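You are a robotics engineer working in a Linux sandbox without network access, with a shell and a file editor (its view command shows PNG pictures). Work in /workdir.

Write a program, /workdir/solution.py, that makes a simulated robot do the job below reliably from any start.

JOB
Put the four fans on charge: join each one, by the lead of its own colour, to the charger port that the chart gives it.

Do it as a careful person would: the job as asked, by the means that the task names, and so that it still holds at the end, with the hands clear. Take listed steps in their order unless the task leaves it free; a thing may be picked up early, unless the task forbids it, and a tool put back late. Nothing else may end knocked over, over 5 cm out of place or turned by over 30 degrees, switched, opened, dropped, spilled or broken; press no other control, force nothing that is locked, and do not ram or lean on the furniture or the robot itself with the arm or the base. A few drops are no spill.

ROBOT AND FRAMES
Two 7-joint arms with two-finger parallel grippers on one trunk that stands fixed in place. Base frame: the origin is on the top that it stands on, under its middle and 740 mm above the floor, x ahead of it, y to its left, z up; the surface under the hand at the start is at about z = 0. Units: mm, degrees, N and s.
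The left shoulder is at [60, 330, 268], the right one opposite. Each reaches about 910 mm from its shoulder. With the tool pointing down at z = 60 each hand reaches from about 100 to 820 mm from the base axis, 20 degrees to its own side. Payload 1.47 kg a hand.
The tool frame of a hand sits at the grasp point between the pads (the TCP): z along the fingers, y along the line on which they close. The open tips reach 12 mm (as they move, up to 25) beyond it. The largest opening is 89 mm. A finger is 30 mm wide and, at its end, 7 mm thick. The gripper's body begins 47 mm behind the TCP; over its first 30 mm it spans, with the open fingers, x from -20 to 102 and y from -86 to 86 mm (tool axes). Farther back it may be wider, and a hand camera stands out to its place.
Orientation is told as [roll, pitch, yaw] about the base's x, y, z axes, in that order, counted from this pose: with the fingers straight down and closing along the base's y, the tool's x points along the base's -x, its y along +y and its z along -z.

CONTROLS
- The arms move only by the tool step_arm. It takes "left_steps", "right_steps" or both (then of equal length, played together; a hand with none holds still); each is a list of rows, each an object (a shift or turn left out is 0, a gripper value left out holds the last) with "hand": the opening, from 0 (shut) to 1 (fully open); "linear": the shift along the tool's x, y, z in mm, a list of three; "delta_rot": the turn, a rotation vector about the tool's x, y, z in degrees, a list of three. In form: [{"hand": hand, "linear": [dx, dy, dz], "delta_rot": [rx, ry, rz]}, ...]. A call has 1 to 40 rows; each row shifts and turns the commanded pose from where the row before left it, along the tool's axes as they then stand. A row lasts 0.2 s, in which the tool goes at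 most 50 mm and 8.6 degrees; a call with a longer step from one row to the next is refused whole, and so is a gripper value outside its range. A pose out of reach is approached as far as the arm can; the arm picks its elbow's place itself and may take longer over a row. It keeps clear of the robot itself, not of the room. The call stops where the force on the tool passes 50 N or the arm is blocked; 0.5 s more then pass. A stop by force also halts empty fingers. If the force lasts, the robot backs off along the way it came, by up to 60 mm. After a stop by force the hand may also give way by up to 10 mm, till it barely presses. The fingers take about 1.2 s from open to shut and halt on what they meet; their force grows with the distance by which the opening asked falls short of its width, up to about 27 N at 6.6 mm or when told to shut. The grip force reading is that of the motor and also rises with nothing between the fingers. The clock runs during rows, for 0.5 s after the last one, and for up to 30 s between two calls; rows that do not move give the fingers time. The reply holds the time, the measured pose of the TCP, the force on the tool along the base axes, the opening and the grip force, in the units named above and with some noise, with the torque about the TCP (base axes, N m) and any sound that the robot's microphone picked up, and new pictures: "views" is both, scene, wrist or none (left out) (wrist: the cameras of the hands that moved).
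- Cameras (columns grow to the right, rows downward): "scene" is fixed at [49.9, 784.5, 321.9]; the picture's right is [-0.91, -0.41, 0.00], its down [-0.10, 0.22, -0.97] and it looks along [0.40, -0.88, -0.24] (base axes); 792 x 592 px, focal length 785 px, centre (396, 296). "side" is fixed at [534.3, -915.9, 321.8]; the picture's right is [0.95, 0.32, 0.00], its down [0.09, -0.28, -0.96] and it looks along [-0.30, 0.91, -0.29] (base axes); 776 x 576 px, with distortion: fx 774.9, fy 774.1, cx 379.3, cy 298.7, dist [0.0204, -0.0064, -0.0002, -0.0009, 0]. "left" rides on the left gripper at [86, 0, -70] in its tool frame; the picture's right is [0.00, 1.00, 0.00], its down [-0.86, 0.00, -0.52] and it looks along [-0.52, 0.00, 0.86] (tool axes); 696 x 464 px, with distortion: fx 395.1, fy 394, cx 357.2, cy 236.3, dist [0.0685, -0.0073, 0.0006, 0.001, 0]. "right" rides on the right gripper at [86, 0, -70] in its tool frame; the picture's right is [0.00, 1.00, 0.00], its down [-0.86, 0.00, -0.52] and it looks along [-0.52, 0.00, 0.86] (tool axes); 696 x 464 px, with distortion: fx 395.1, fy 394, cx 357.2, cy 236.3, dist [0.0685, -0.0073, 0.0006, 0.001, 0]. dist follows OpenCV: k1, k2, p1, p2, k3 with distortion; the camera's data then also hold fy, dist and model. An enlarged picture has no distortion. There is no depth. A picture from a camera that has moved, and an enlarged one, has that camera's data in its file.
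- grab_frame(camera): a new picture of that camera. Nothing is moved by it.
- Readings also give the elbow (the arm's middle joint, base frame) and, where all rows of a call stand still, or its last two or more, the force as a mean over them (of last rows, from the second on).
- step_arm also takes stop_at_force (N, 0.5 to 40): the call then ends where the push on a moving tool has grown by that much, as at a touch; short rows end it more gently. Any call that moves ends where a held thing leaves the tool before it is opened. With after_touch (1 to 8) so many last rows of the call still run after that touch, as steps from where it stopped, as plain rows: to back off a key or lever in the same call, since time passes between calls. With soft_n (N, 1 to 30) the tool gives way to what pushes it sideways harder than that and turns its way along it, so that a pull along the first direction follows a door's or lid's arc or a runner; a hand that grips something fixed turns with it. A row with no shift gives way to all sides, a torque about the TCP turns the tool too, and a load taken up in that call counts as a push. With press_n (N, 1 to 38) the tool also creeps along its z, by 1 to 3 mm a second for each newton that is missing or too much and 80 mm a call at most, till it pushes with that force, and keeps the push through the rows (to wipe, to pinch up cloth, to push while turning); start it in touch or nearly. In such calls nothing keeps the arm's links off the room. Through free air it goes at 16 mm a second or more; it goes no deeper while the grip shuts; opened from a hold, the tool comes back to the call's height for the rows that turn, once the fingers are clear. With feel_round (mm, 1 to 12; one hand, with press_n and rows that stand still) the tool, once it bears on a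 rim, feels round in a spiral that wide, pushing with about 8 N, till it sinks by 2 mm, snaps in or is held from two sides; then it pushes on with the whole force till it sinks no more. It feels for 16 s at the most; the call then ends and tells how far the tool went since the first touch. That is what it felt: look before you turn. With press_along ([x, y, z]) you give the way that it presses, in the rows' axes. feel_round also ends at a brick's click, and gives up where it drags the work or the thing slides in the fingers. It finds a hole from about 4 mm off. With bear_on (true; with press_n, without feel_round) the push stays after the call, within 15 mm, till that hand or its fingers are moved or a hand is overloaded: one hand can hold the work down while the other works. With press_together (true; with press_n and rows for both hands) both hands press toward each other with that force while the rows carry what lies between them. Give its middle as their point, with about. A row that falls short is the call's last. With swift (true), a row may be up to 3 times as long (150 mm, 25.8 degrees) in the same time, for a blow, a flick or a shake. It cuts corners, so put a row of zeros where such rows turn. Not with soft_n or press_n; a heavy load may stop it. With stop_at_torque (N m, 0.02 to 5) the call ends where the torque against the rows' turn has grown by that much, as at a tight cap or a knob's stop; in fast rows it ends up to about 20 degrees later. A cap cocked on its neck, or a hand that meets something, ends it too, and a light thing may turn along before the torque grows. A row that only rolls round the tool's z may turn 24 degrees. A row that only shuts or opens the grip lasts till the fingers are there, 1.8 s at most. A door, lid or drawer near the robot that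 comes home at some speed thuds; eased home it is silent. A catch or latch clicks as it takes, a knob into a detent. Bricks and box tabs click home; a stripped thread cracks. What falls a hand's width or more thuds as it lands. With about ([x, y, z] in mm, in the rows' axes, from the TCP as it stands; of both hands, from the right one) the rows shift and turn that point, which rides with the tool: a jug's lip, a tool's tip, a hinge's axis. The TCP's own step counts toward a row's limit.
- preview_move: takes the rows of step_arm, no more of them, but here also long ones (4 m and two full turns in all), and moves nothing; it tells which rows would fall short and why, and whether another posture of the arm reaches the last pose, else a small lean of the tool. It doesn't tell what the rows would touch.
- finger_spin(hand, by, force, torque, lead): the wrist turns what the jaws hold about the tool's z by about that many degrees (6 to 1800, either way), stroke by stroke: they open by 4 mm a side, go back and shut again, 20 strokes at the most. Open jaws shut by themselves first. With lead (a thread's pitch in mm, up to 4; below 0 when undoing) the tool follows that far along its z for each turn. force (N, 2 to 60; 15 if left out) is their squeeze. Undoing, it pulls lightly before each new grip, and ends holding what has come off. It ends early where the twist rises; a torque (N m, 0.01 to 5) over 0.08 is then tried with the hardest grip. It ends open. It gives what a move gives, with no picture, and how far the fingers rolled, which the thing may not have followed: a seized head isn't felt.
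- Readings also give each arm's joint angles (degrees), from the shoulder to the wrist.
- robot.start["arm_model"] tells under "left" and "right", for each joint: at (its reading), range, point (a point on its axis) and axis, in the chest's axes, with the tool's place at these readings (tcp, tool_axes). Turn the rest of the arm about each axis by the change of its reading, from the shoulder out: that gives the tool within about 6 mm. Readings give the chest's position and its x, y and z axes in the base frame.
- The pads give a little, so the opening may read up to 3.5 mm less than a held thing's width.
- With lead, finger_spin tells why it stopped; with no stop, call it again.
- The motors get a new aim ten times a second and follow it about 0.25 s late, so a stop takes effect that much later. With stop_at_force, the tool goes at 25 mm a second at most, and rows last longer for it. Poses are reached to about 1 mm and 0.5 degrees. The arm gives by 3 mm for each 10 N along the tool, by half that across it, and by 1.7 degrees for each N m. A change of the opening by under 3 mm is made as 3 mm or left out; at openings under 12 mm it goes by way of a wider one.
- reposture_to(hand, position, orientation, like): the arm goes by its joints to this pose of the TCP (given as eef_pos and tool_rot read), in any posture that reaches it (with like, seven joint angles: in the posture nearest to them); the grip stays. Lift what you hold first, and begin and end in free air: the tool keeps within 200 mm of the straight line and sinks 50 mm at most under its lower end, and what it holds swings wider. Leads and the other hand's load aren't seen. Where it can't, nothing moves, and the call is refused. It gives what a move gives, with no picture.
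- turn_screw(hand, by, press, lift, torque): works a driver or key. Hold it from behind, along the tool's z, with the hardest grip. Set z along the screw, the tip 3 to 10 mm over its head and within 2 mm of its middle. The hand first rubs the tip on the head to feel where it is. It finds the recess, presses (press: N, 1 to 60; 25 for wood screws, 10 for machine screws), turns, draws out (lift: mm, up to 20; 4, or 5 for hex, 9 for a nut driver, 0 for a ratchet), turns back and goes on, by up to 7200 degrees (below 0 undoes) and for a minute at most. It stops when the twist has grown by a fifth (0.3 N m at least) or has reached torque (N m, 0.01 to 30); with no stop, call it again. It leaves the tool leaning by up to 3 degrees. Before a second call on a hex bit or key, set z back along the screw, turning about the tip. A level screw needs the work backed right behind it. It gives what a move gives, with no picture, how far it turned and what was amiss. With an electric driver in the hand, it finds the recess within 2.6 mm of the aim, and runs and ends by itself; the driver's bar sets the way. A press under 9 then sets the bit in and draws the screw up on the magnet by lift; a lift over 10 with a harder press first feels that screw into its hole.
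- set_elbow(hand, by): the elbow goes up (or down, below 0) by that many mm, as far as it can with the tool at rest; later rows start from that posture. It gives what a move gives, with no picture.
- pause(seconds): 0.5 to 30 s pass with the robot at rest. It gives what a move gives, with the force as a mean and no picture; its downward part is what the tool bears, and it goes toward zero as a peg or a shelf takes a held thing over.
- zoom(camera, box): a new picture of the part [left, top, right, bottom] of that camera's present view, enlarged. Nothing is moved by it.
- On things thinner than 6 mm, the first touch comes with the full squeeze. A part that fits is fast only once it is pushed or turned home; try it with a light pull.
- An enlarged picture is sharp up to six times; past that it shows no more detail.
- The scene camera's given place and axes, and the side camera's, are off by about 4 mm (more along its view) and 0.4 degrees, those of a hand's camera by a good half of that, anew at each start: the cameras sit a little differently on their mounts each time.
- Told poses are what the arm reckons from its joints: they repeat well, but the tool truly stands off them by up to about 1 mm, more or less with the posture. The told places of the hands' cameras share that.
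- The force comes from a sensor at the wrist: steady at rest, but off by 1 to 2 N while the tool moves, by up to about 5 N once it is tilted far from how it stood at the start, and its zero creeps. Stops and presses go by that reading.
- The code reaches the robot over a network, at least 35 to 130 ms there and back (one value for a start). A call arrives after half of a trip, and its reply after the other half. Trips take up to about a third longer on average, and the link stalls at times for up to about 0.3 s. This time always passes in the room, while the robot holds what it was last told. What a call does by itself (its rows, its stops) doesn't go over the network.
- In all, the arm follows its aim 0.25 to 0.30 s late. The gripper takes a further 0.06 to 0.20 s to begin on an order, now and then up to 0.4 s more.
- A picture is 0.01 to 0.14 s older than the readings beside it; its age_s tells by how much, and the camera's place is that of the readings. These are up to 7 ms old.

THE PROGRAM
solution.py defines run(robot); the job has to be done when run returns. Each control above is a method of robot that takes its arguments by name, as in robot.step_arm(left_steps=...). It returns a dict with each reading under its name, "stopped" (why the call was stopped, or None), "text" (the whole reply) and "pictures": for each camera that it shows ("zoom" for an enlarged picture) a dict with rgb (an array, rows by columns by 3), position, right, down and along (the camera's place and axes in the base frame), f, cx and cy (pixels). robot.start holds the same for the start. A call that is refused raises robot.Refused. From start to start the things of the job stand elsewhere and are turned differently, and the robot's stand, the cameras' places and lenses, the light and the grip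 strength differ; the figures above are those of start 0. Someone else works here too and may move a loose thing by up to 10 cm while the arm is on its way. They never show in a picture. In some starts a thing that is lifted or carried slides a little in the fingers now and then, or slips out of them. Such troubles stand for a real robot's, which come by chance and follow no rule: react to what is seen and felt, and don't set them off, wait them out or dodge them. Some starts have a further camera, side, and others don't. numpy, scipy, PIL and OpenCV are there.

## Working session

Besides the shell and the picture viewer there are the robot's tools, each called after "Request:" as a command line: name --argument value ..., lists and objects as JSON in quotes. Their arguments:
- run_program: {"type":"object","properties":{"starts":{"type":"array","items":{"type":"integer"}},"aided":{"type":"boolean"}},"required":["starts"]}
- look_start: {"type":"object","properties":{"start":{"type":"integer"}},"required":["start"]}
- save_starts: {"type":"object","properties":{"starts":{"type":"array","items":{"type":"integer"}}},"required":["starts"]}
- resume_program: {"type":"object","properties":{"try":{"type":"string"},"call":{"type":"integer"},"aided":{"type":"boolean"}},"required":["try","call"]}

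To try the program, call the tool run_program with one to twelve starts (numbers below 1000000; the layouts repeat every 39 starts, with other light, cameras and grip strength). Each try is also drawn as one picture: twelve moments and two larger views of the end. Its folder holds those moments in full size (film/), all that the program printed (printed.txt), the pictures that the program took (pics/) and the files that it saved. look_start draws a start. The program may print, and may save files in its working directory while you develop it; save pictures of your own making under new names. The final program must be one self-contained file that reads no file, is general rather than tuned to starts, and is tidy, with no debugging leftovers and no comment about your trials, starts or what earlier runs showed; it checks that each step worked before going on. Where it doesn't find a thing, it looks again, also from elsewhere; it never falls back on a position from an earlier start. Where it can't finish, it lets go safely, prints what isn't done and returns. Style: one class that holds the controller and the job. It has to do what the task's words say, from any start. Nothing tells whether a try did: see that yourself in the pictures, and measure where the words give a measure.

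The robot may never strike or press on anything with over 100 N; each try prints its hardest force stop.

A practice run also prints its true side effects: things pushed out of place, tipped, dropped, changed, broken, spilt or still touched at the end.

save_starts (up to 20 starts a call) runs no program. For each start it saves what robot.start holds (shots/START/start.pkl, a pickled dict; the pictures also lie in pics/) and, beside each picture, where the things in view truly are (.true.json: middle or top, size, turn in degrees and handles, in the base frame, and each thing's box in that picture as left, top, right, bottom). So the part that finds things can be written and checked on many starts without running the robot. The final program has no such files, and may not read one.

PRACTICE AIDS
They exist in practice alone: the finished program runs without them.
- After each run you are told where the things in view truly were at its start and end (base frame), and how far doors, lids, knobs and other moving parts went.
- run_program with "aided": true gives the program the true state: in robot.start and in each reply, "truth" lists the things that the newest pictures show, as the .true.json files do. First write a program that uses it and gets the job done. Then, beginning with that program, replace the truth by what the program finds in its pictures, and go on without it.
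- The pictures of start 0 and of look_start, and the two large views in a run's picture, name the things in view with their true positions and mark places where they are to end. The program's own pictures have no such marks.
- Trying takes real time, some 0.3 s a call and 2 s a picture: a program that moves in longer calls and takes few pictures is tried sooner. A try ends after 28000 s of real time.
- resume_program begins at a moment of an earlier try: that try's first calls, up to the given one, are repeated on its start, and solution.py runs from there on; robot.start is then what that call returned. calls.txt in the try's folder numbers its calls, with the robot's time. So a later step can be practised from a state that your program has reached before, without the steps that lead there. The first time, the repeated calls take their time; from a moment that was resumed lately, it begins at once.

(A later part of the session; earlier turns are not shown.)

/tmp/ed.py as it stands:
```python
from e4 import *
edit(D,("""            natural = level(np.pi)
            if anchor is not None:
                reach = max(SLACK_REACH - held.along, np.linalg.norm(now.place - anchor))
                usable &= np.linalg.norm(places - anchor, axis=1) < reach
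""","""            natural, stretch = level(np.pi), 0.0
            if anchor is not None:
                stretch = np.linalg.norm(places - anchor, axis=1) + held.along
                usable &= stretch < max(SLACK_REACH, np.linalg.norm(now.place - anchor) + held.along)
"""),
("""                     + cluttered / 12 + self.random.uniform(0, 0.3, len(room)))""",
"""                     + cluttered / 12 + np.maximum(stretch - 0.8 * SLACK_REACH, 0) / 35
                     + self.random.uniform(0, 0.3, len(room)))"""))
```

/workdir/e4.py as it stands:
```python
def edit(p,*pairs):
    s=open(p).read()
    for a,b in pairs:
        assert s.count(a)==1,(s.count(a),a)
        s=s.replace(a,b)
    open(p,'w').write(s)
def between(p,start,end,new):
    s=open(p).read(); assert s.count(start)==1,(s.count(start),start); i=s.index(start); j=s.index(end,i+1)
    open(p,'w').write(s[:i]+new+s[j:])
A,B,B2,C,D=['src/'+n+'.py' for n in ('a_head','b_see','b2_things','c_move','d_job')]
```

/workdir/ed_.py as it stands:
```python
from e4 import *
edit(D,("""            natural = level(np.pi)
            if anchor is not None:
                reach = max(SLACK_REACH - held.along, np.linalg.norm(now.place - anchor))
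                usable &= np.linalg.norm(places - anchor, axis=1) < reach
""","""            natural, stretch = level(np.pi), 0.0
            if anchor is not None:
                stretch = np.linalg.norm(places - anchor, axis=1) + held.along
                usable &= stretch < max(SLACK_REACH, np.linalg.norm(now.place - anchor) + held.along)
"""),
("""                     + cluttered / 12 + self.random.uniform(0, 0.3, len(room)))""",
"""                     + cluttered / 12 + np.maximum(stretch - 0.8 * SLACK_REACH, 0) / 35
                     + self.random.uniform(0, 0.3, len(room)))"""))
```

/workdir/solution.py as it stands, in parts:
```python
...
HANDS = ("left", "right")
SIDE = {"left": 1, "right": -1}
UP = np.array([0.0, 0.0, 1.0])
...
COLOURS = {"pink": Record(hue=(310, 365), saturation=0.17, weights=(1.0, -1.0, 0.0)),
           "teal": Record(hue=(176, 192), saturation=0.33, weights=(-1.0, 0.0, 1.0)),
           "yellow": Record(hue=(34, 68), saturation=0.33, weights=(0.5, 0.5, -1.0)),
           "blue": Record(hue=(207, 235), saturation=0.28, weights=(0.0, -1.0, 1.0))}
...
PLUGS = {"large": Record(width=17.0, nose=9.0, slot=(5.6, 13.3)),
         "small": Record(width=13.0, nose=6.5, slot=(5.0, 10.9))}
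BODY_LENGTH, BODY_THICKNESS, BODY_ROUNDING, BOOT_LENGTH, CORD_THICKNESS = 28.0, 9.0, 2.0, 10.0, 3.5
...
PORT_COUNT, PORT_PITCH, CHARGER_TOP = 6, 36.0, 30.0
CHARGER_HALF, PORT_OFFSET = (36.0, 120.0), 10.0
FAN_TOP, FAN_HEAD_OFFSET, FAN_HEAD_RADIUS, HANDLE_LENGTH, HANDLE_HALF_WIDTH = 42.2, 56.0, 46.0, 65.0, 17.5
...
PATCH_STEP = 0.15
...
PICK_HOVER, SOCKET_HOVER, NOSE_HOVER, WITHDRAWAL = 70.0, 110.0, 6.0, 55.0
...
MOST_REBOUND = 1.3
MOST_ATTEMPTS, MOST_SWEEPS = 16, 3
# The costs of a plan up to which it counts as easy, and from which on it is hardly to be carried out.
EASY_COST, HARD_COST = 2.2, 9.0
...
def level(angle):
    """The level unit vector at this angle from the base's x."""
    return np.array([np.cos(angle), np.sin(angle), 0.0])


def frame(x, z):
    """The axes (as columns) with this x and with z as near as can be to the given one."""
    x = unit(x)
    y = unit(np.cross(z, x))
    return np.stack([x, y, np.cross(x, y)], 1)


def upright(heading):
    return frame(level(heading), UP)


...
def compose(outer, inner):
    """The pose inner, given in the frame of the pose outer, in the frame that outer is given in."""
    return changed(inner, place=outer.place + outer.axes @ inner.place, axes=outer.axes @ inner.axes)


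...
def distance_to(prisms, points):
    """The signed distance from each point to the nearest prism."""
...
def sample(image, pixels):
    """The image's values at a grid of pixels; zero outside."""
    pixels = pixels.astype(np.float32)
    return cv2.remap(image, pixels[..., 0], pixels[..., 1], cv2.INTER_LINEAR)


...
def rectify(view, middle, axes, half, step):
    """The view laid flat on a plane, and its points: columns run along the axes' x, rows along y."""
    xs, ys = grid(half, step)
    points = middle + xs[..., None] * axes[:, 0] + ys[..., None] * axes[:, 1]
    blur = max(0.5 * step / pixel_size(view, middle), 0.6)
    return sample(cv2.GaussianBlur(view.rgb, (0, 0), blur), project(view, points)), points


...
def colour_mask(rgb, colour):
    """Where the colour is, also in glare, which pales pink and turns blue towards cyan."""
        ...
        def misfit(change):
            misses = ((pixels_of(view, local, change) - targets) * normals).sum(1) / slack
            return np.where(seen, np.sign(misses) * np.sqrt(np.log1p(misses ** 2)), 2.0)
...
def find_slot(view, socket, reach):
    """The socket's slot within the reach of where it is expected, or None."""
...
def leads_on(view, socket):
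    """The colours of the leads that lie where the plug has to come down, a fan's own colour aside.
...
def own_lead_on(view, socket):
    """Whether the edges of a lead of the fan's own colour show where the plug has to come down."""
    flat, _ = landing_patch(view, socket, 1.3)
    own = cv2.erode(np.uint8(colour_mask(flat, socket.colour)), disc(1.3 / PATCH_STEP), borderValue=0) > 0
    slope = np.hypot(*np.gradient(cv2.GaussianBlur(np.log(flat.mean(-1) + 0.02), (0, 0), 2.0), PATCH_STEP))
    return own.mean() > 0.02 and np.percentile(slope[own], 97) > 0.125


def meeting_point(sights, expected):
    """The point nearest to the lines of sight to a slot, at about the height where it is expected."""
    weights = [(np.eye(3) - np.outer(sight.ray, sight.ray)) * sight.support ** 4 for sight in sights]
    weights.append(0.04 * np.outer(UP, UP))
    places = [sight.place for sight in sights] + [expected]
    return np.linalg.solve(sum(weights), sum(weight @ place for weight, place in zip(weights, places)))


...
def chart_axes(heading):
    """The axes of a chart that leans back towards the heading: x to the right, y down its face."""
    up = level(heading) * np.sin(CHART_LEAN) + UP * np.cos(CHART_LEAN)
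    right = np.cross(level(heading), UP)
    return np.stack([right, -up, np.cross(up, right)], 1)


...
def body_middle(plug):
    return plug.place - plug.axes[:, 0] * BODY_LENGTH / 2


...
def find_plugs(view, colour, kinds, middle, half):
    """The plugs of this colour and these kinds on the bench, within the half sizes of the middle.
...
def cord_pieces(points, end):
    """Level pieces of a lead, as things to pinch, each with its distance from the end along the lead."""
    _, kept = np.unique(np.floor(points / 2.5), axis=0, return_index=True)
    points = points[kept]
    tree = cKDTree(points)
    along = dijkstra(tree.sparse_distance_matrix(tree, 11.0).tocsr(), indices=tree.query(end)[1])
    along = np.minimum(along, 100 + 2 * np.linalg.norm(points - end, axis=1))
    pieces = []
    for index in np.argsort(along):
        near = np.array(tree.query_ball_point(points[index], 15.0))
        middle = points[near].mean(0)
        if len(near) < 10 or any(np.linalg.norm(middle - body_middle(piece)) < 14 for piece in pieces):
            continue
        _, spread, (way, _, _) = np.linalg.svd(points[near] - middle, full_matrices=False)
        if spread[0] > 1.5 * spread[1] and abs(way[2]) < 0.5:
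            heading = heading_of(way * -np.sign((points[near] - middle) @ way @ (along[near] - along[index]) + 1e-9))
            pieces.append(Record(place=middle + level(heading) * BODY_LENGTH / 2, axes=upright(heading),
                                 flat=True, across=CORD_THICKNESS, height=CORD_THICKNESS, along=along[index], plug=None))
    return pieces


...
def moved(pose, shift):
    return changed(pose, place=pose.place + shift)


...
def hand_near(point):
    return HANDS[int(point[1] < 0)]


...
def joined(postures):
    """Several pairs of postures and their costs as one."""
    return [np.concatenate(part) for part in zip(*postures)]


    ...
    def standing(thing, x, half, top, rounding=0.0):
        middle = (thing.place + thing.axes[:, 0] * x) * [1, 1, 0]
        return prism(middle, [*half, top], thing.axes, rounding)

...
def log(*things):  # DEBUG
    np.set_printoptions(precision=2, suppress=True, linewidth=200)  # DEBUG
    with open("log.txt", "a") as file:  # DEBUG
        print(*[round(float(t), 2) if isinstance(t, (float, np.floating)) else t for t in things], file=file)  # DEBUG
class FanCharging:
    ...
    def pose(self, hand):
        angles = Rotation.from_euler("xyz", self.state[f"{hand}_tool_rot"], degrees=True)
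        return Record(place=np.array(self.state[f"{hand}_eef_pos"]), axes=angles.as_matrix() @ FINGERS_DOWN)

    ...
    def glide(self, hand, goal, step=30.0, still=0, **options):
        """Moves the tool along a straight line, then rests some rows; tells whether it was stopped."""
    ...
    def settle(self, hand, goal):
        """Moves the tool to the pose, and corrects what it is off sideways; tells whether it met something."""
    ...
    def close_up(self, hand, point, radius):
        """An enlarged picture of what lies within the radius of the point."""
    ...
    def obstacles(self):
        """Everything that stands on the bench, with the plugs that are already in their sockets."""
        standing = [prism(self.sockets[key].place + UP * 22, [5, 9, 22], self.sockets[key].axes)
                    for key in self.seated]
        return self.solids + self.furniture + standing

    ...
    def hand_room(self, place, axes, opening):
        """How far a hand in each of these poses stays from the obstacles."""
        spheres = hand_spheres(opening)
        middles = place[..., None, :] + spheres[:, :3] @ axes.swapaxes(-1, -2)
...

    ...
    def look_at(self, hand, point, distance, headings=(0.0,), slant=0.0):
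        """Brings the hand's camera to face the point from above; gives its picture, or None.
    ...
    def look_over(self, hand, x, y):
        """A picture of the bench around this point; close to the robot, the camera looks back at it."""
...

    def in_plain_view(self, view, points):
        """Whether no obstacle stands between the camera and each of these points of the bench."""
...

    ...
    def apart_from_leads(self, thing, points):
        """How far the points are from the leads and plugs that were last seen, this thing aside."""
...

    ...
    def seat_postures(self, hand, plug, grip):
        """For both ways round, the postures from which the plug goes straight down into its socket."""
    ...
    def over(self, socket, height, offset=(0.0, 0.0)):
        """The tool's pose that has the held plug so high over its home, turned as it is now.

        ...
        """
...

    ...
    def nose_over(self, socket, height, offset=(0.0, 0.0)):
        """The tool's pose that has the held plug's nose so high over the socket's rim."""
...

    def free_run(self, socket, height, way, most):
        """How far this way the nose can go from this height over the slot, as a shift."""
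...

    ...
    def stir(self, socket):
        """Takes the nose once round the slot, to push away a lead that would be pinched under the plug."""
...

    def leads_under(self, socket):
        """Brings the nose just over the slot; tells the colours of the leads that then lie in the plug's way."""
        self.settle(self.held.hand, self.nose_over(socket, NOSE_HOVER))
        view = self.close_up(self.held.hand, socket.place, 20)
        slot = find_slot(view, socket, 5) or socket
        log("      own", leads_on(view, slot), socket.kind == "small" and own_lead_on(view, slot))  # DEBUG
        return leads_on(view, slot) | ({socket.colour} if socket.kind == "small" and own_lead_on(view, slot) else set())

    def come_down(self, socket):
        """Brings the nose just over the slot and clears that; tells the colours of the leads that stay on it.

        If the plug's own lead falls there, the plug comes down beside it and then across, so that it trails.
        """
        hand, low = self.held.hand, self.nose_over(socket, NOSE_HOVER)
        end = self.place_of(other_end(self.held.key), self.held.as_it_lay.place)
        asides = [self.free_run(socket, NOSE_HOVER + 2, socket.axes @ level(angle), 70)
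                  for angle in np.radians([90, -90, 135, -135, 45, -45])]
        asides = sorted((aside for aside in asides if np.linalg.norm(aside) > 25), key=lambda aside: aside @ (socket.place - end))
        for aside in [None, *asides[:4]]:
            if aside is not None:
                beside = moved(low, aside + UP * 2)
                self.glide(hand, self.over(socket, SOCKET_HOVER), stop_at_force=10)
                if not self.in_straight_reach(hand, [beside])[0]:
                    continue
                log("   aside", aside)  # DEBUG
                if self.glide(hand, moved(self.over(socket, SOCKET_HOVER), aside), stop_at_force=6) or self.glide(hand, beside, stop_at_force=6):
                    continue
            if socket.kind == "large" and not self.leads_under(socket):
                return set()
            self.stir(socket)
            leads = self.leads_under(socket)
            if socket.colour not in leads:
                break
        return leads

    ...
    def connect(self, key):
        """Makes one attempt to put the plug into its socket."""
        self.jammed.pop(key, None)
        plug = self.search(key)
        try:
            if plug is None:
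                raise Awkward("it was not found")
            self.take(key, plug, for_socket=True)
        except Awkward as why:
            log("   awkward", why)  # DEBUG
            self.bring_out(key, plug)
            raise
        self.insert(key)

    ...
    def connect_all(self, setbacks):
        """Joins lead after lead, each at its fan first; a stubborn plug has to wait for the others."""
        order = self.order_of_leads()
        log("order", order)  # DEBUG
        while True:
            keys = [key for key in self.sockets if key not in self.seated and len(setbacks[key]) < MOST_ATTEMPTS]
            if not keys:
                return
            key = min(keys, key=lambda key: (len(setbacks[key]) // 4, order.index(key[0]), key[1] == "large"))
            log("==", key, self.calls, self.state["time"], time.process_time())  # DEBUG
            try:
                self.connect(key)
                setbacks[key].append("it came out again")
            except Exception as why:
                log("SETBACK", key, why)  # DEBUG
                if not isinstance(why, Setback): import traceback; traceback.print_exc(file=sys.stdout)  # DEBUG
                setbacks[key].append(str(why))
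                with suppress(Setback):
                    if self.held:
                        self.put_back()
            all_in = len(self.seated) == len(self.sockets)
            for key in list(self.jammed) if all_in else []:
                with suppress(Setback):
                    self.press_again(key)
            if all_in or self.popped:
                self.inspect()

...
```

```bash
cd /workdir; cat build.sh ed.sh e4.py; python -m pyflakes --version; python -m pycodestyle --version; awk 'length>120' solution.py | grep -v DEBUG | wc -l
```

```text
#!/bin/sh
cd /workdir && cat src/a_head.py src/b_see.py src/b2_things.py src/c_move.py ${1:-src/d_job.py} > solution.py && python -m pyflakes solution.py 2>/dev/null; python -c "import solution"
#!/bin/sh
cp /tmp/ed.py ed_.py && python ed_.py && ./build.sh
def edit(p,*pairs):
    s=open(p).read()
    for a,b in pairs:
        assert s.count(a)==1,(s.count(a),a)
        s=s.replace(a,b)
    open(p,'w').write(s)
def between(p,start,end,new):
    s=open(p).read(); assert s.count(start)==1,(s.count(start),start); i=s.index(start); j=s.index(end,i+1)
    open(p,'w').write(s[:i]+new+s[j:])
A,B,B2,C,D=['src/'+n+'.py' for n in ('a_head','b_see','b2_things','c_move','d_job')]
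22
python3.13: No module named pyflakes
python3.13: No module named pycodestyle
```

```bash
cd /workdir; cat > /tmp/ed.py <<'E'
from e4 import *
import glob
edit(B2 if 'def meeting_point' in open(B2).read() else B,
('''def meeting_point(sights, expected):''','''def lead_at_nose(view, socket):
    """Whether another lead shows across the nose of a plug that hovers over its socket."""
    plug = PLUGS[socket.kind]
    flat, _ = rectify(view, socket.place + UP * (NOSE_HOVER + plug.nose / 2), frame(UP, socket.axes[:, 0]),
                      (plug.nose / 2 + 2, plug.width / 2), PATCH_STEP)
    return any(colour_mask(flat, colour).mean() > 0.03 for colour in COLOURS if colour != socket.colour)


def meeting_point(sights, expected):'''))
between(D,'    def leads_under(self, socket):','    def come_down(self, socket):','''    def look_under(self, socket):
        """Brings the nose just over the slot; gives a close picture of both, and the slot as it shows there."""
        self.settle(self.held.hand, self.nose_over(socket, NOSE_HOVER))
        view = self.close_up(self.held.hand, socket.place, 20)
        slot = find_slot(view, socket, 5) or socket
        log("      own", leads_on(view, slot), socket.kind == "small" and own_lead_on(view, slot), lead_at_nose(view, slot))  # DEBUG
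        return view, slot

''')
edit(D,('''            if socket.kind == "large" and not self.leads_under(socket):
                return set()
            self.stir(socket)
            leads = self.leads_under(socket)
''','''            if socket.kind == "large":
                view, slot = self.look_under(socket)
                if not (leads_on(view, slot) or lead_at_nose(view, slot)):
                    return set()
            self.stir(socket)
            view, slot = self.look_under(socket)
            leads = leads_on(view, slot)
            if socket.kind == "small" and own_lead_on(view, slot):
                leads.add(socket.colour)
'''),
('''        while True:
            keys = [key for key in self.sockets if key not in self.seated and len(setbacks[key]) < MOST_ATTEMPTS]
''','''        while self.state["time"] < MOST_TIME:
            keys = [key for key in self.sockets if key not in self.seated and len(setbacks[key]) < MOST_ATTEMPTS]
'''))
edit(A,('MOST_ATTEMPTS, MOST_SWEEPS = 16, 3','MOST_ATTEMPTS, MOST_SWEEPS, MOST_TIME = 16, 3, 5000.0'))
E
./ed.sh; grep -n "leads_under" solution.py; grep -v DEBUG solution.py | awk 'length>120 {print length": "$0}'
```

```text
121:         solved = least_squares(lambda scaled: np.concatenate([misfit(scaled * spread) for misfit in misfits] + [scaled]),
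122:         return cv2.GaussianBlur(cv2.resize(np.float32(mask), (18, 30), interpolation=cv2.INTER_AREA), (0, 0), 1.2).ravel()
122:         rims = np.vstack([corner + BODY_ROUNDING * around @ frame(corner - eye, [1, 0.01, 0.02]).T for corner in corners])
123:     return [(upper, lower) for upper, lower in permutations(gaps, 2) if (gaps[lower] & masks[upper]).sum() * step ** 2 > 3]
121:                                  flat=True, across=CORD_THICKNESS, height=CORD_THICKNESS, along=along[index], plug=None))
121:     solids += [standing(charger, -PORT_OFFSET, CHARGER_HALF, CHARGER_TOP), standing(charger, -PORT_OFFSET, (12, 143), 6)]
132:             view = self.look_at(hand_near(across * foot), foot - chart_axes(heading)[:, 1] * 190, 440, [heading], np.radians(slant))
126:         return self.look_at(hand, np.array([x, y, 0.0]), 400, np.radians(heading + np.array([0, 25, -25])), np.radians(slant))
126:         return [plug for plug in find_plugs(view, key[0], kinds, middle, half) if self.in_plain_view(view, body_middle(plug))]
123:         views = [self.look_over(hand, middle[0] + x, middle[1] + y) for x, y in ((0, 0), (80, 0), (30, -100 * SIDE[hand]))]
139:         return sorted(pieces, key=lambda piece: abs(piece.along - 45) + 20 * max(14 - self.apart_from_leads(piece, body_middle(piece)), 0))
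138:         roomy = roughly_seen and self.hand_room(grasp.place, grasp.axes, 22) > 0 and self.apart_from_leads(thing, body_middle(thing)) > 12
122:             room = np.minimum(np.max([self.hand_room(middles + tool.place + UP * 3, tool.axes, 30) for tool in tools], 0),
132:                 usable &= (places - fan.place) @ fan.axes[:, 0] < max((now.place - fan.place) @ fan.axes[:, 0], -HANDLE_LENGTH) + 25
123:         return min(rated, key=lambda spot: min(spot.hardship, 2 * HARD_COST) * self.random.uniform(0.9, 1.1), default=None)
122:         runs = [self.free_run(socket, 1.5, socket.axes @ level(angle), 12) for angle in np.radians([90, 180, 270, 0, 90])]
130:         asides = sorted((aside for aside in asides if np.linalg.norm(aside) > 25), key=lambda aside: aside @ (socket.place - end))
145:                 if self.glide(hand, moved(self.over(socket, SOCKET_HOVER), aside), stop_at_force=6) or self.glide(hand, beside, stop_at_force=6):
125:                 found = (self.pose(hand).place - self.over(socket, 0).place) @ compose(self.pose(hand), self.held).axes[:, 2]
124:         """Looks at the sockets, and counts a plug as loose again if its slot shows; after a pop it looks until one does."""
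124:         count = sum(any((joined(self.seat_postures(hand, plug, grip))[1] < EASY_COST).any() for grip in seating_grips(plug))
123:                 print(f"Not done: the {kind} {colour} plug is not in its socket; {(reasons or ['it was not tried'])[-1]}.")
```

```bash
cd /workdir; cat > /tmp/ed.py <<'E'
from e4 import *
def ed(*pairs):
    for a,b in pairs:
        hits=[p for p in (A,B,B2,C,D) if a in open(p).read()]
        assert len(hits)==1,(hits,a)
        edit(hits[0],(a,b))
ed(
('''        solved = least_squares(lambda scaled: np.concatenate([misfit(scaled * spread) for misfit in misfits] + [scaled]),
                               change / spread, method="lm")
''','''        solved = least_squares(lambda scaled: np.hstack([misfit(scaled * spread) for misfit in misfits] + [scaled]),
                               change / spread, method="lm")
'''),
('''        return cv2.GaussianBlur(cv2.resize(np.float32(mask), (18, 30), interpolation=cv2.INTER_AREA), (0, 0), 1.2).ravel()
''','''        scaled = cv2.resize(np.float32(mask), (18, 30), interpolation=cv2.INTER_AREA)
        return cv2.GaussianBlur(scaled, (0, 0), 1.2).ravel()
'''),
('''        rims = np.vstack([corner + BODY_ROUNDING * around @ frame(corner - eye, [1, 0.01, 0.02]).T for corner in corners])
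''','''        rims = np.vstack([corner + BODY_ROUNDING * around @ frame(corner - eye, [1, 0.01, 0.02]).T
                          for corner in corners])
'''),
('''    return [(upper, lower) for upper, lower in permutations(gaps, 2) if (gaps[lower] & masks[upper]).sum() * step ** 2 > 3]
''','''    return [(upper, lower) for upper, lower in permutations(gaps, 2)
            if (gaps[lower] & masks[upper]).sum() * step ** 2 > 3]
'''),
('''            pieces.append(Record(place=middle + level(heading) * BODY_LENGTH / 2, axes=upright(heading),
                                 flat=True, across=CORD_THICKNESS, height=CORD_THICKNESS, along=along[index], plug=None))
''','''            pieces.append(Record(place=middle + level(heading) * BODY_LENGTH / 2, axes=upright(heading), flat=True,
                                 across=CORD_THICKNESS, height=CORD_THICKNESS, along=along[index], plug=None))
'''),
('''    solids += [standing(charger, -PORT_OFFSET, CHARGER_HALF, CHARGER_TOP), standing(charger, -PORT_OFFSET, (12, 143), 6)]
''','''    solids += [standing(charger, -PORT_OFFSET, CHARGER_HALF, CHARGER_TOP),
               standing(charger, -PORT_OFFSET, (12, 143), 6)]
'''),
('''            view = self.look_at(hand_near(across * foot), foot - chart_axes(heading)[:, 1] * 190, 440, [heading], np.radians(slant))
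''','''            face = foot - chart_axes(heading)[:, 1] * 190
            view = self.look_at(hand_near(across * foot), face, 440, [heading], np.radians(slant))
'''),
('''        return self.look_at(hand, np.array([x, y, 0.0]), 400, np.radians(heading + np.array([0, 25, -25])), np.radians(slant))
''','''        headings = np.radians(heading + np.array([0, 25, -25]))
        return self.look_at(hand, np.array([x, y, 0.0]), 400, headings, np.radians(slant))
'''),
('''        return [plug for plug in find_plugs(view, key[0], kinds, middle, half) if self.in_plain_view(view, body_middle(plug))]
''','''        return [plug for plug in find_plugs(view, key[0], kinds, middle, half)
                if self.in_plain_view(view, body_middle(plug))]
'''),
('''        views = [self.look_over(hand, middle[0] + x, middle[1] + y) for x, y in ((0, 0), (80, 0), (30, -100 * SIDE[hand]))]
''','''        views = [self.look_over(hand, middle[0] + x, middle[1] + y)
                 for x, y in ((0, 0), (80, 0), (30, -100 * SIDE[hand]))]
'''),
('''        return sorted(pieces, key=lambda piece: abs(piece.along - 45) + 20 * max(14 - self.apart_from_leads(piece, body_middle(piece)), 0))
''','''        return sorted(pieces, key=lambda piece: (abs(piece.along - 45)
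                                                 + 20 * max(14 - self.apart_from_leads(piece, body_middle(piece)), 0)))
'''),
('''        roomy = roughly_seen and self.hand_room(grasp.place, grasp.axes, 22) > 0 and self.apart_from_leads(thing, body_middle(thing)) > 12
''','''        roomy = (roughly_seen and self.hand_room(grasp.place, grasp.axes, 22) > 0
                 and self.apart_from_leads(thing, body_middle(thing)) > 12)
'''),
('''            room = np.minimum(np.max([self.hand_room(middles + tool.place + UP * 3, tool.axes, 30) for tool in tools], 0),
                              distance_to(self.obstacles(), middles + plug.place) - 20)
''','''            room = np.max([self.hand_room(middles + tool.place + UP * 3, tool.axes, 30) for tool in tools], 0)
            room = np.minimum(room, distance_to(self.obstacles(), middles + plug.place) - 20)
'''),
('''                usable &= (places - fan.place) @ fan.axes[:, 0] < max((now.place - fan.place) @ fan.axes[:, 0], -HANDLE_LENGTH) + 25
''','''                foremost = max((now.place - fan.place) @ fan.axes[:, 0], -HANDLE_LENGTH) + 25
                usable &= (places - fan.place) @ fan.axes[:, 0] < foremost
'''),
('''        return min(rated, key=lambda spot: min(spot.hardship, 2 * HARD_COST) * self.random.uniform(0.9, 1.1), default=None)
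''','''        return min(rated, key=lambda spot: min(spot.hardship, 2 * HARD_COST) * self.random.uniform(0.9, 1.1),
                   default=None)
'''),
('''        runs = [self.free_run(socket, 1.5, socket.axes @ level(angle), 12) for angle in np.radians([90, 180, 270, 0, 90])]
''','''        runs = [self.free_run(socket, 1.5, socket.axes @ level(angle), 12)
                for angle in np.radians([90, 180, 270, 0, 90])]
'''),
('''        asides = sorted((aside for aside in asides if np.linalg.norm(aside) > 25), key=lambda aside: aside @ (socket.place - end))
''','''        asides = sorted((aside for aside in asides if np.linalg.norm(aside) > 25),
                        key=lambda aside: aside @ (socket.place - end))
'''),
('''                if self.glide(hand, moved(self.over(socket, SOCKET_HOVER), aside), stop_at_force=6) or self.glide(hand, beside, stop_at_force=6):
''','''                if (self.glide(hand, moved(self.over(socket, SOCKET_HOVER), aside), stop_at_force=6)
                        or self.glide(hand, beside, stop_at_force=6)):
'''),
('''                found = (self.pose(hand).place - self.over(socket, 0).place) @ compose(self.pose(hand), self.held).axes[:, 2]
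''','''                depth = compose(self.pose(hand), self.held).axes[:, 2]
                found = (self.pose(hand).place - self.over(socket, 0).place) @ depth
'''),
('''        """Looks at the sockets, and counts a plug as loose again if its slot shows; after a pop it looks until one does."""
''','''        """Counts a plug as loose again if its socket's slot shows; after a pop it looks on until one does."""
'''),
('''        count = sum(any((joined(self.seat_postures(hand, plug, grip))[1] < EASY_COST).any() for grip in seating_grips(plug))
                    for hand in HANDS)
''','''        count = sum(any((joined(self.seat_postures(hand, plug, grip))[1] < EASY_COST).any()
                        for grip in seating_grips(plug)) for hand in HANDS)
'''),
('''                print(f"Not done: the {kind} {colour} plug is not in its socket; {(reasons or ['it was not tried'])[-1]}.")
''','''                reason = reasons[-1] if reasons else "it was not tried"
                print(f"Not done: the {kind} {colour} plug is not in its socket; {reason}.")
'''),
('''        except Awkward as why:
            log("   awkward", why)  # DEBUG
''','''        except Awkward:
            log("   awkward", sys.exc_info()[1])  # DEBUG
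'''),
)
E
./ed.sh; grep -v DEBUG solution.py | awk 'length>120 {print length": "$0}'
cat > strip.py <<'E'
import ast,re,sys,builtins
src=''.join(l for l in open('solution.py') if '# DEBUG' not in l)
src=re.sub(r'\n{4,}','\n\n\n',src)
open('final.py','w').write(src)
tree=ast.parse(src)
loads={n.id for n in ast.walk(tree) if isinstance(n,ast.Name) and isinstance(n.ctx,ast.Load)}
attrs={n.attr for n in ast.walk(tree) if isinstance(n,ast.Attribute) and isinstance(n.ctx,ast.Load)}
top=set()
for n in tree.body:
    if isinstance(n,(ast.FunctionDef,ast.ClassDef)): top.add(n.name)
    elif isinstance(n,(ast.Import,ast.ImportFrom)): top|={a.asname or a.name for a in n.names}
    elif isinstance(n,ast.Assign): top|={x.id for t in n.targets for x in ast.walk(t) if isinstance(x,ast.Name)}
print('unused top',top-loads)
for c in tree.body:
    if isinstance(c,ast.ClassDef):
        print('unused methods',[f.name for f in c.body if isinstance(f,ast.FunctionDef) and f.name not in attrs])
print('unread attrs',{n.attr for n in ast.walk(tree) if isinstance(n,ast.Attribute) and isinstance(n.ctx,ast.Store)}-attrs)
kw={k.arg for n in ast.walk(tree) if isinstance(n,ast.Call) and getattr(n.func,'id','') in('Record','changed') for k in n.keywords}
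print('unread fields',kw-attrs-{None})
fs=[f for n in tree.body for f in ([n] if isinstance(n,ast.FunctionDef) else [g for g in n.body if isinstance(g,ast.FunctionDef)] if isinstance(n,ast.ClassDef) else [])]
for f in fs:
    st={n.id for n in ast.walk(f) if isinstance(n,ast.Name) and isinstance(n.ctx,ast.Store)}|{a.arg for a in ast.walk(f) if isinstance(a,ast.arg)}|{h.name for h in ast.walk(f) if isinstance(h,ast.ExceptHandler) and h.name}|{g.name for g in ast.walk(f) if isinstance(g,ast.FunctionDef) and g is not f}
    ld={n.id for n in ast.walk(f) if isinstance(n,ast.Name) and isinstance(n.ctx,ast.Load)}
    if st-ld-{'_'}: print('unused in',f.name,st-ld-{'_'})
    und=ld-st-top-set(dir(builtins))
    if und: print('UNDEFINED in',f.name,und)
print(len(src.split('\n')),'lines')
E
python strip.py; python -c "import final"; grep -nE "open\(|truth|log\(|time\.|sys\.|start [0-9]|trial|layout" final.py
```

```text
unused top set()
unused methods []
unused methods []
unused methods ['__init__']
unread attrs set()
unread fields set()
unused in fitted_lens {'eye'}
unused in fit_slot {'eye'}
2050 lines
505:    slope = np.hypot(*np.gradient(cv2.GaussianBlur(np.log(flat.mean(-1) + 0.02), (0, 0), 2.0), PATCH_STEP))
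1624:    def carry_into_the_open(self):
1642:            spot = self.best_spot() or self.carry_into_the_open() and self.best_spot()
```

```bash
cd /workdir; rm -rf src_v10; cp -r src src_v10; cp solution.py debug_v10.py; cp final.py solution.py; grep -c DEBUG solution.py; python -c "import solution"; python - <<'E'
import random
random.seed()
lay=random.sample(range(30),12)
print([39*random.randrange(12,2000)+l for l in lay], lay)
E
```

```text
0
[39058, 10259, 20832, 51375, 49881, 41444, 21763, 14847, 1721, 12718, 2481, 43354] [19, 2, 6, 12, 0, 26, 1, 27, 5, 4, 24, 25]
```

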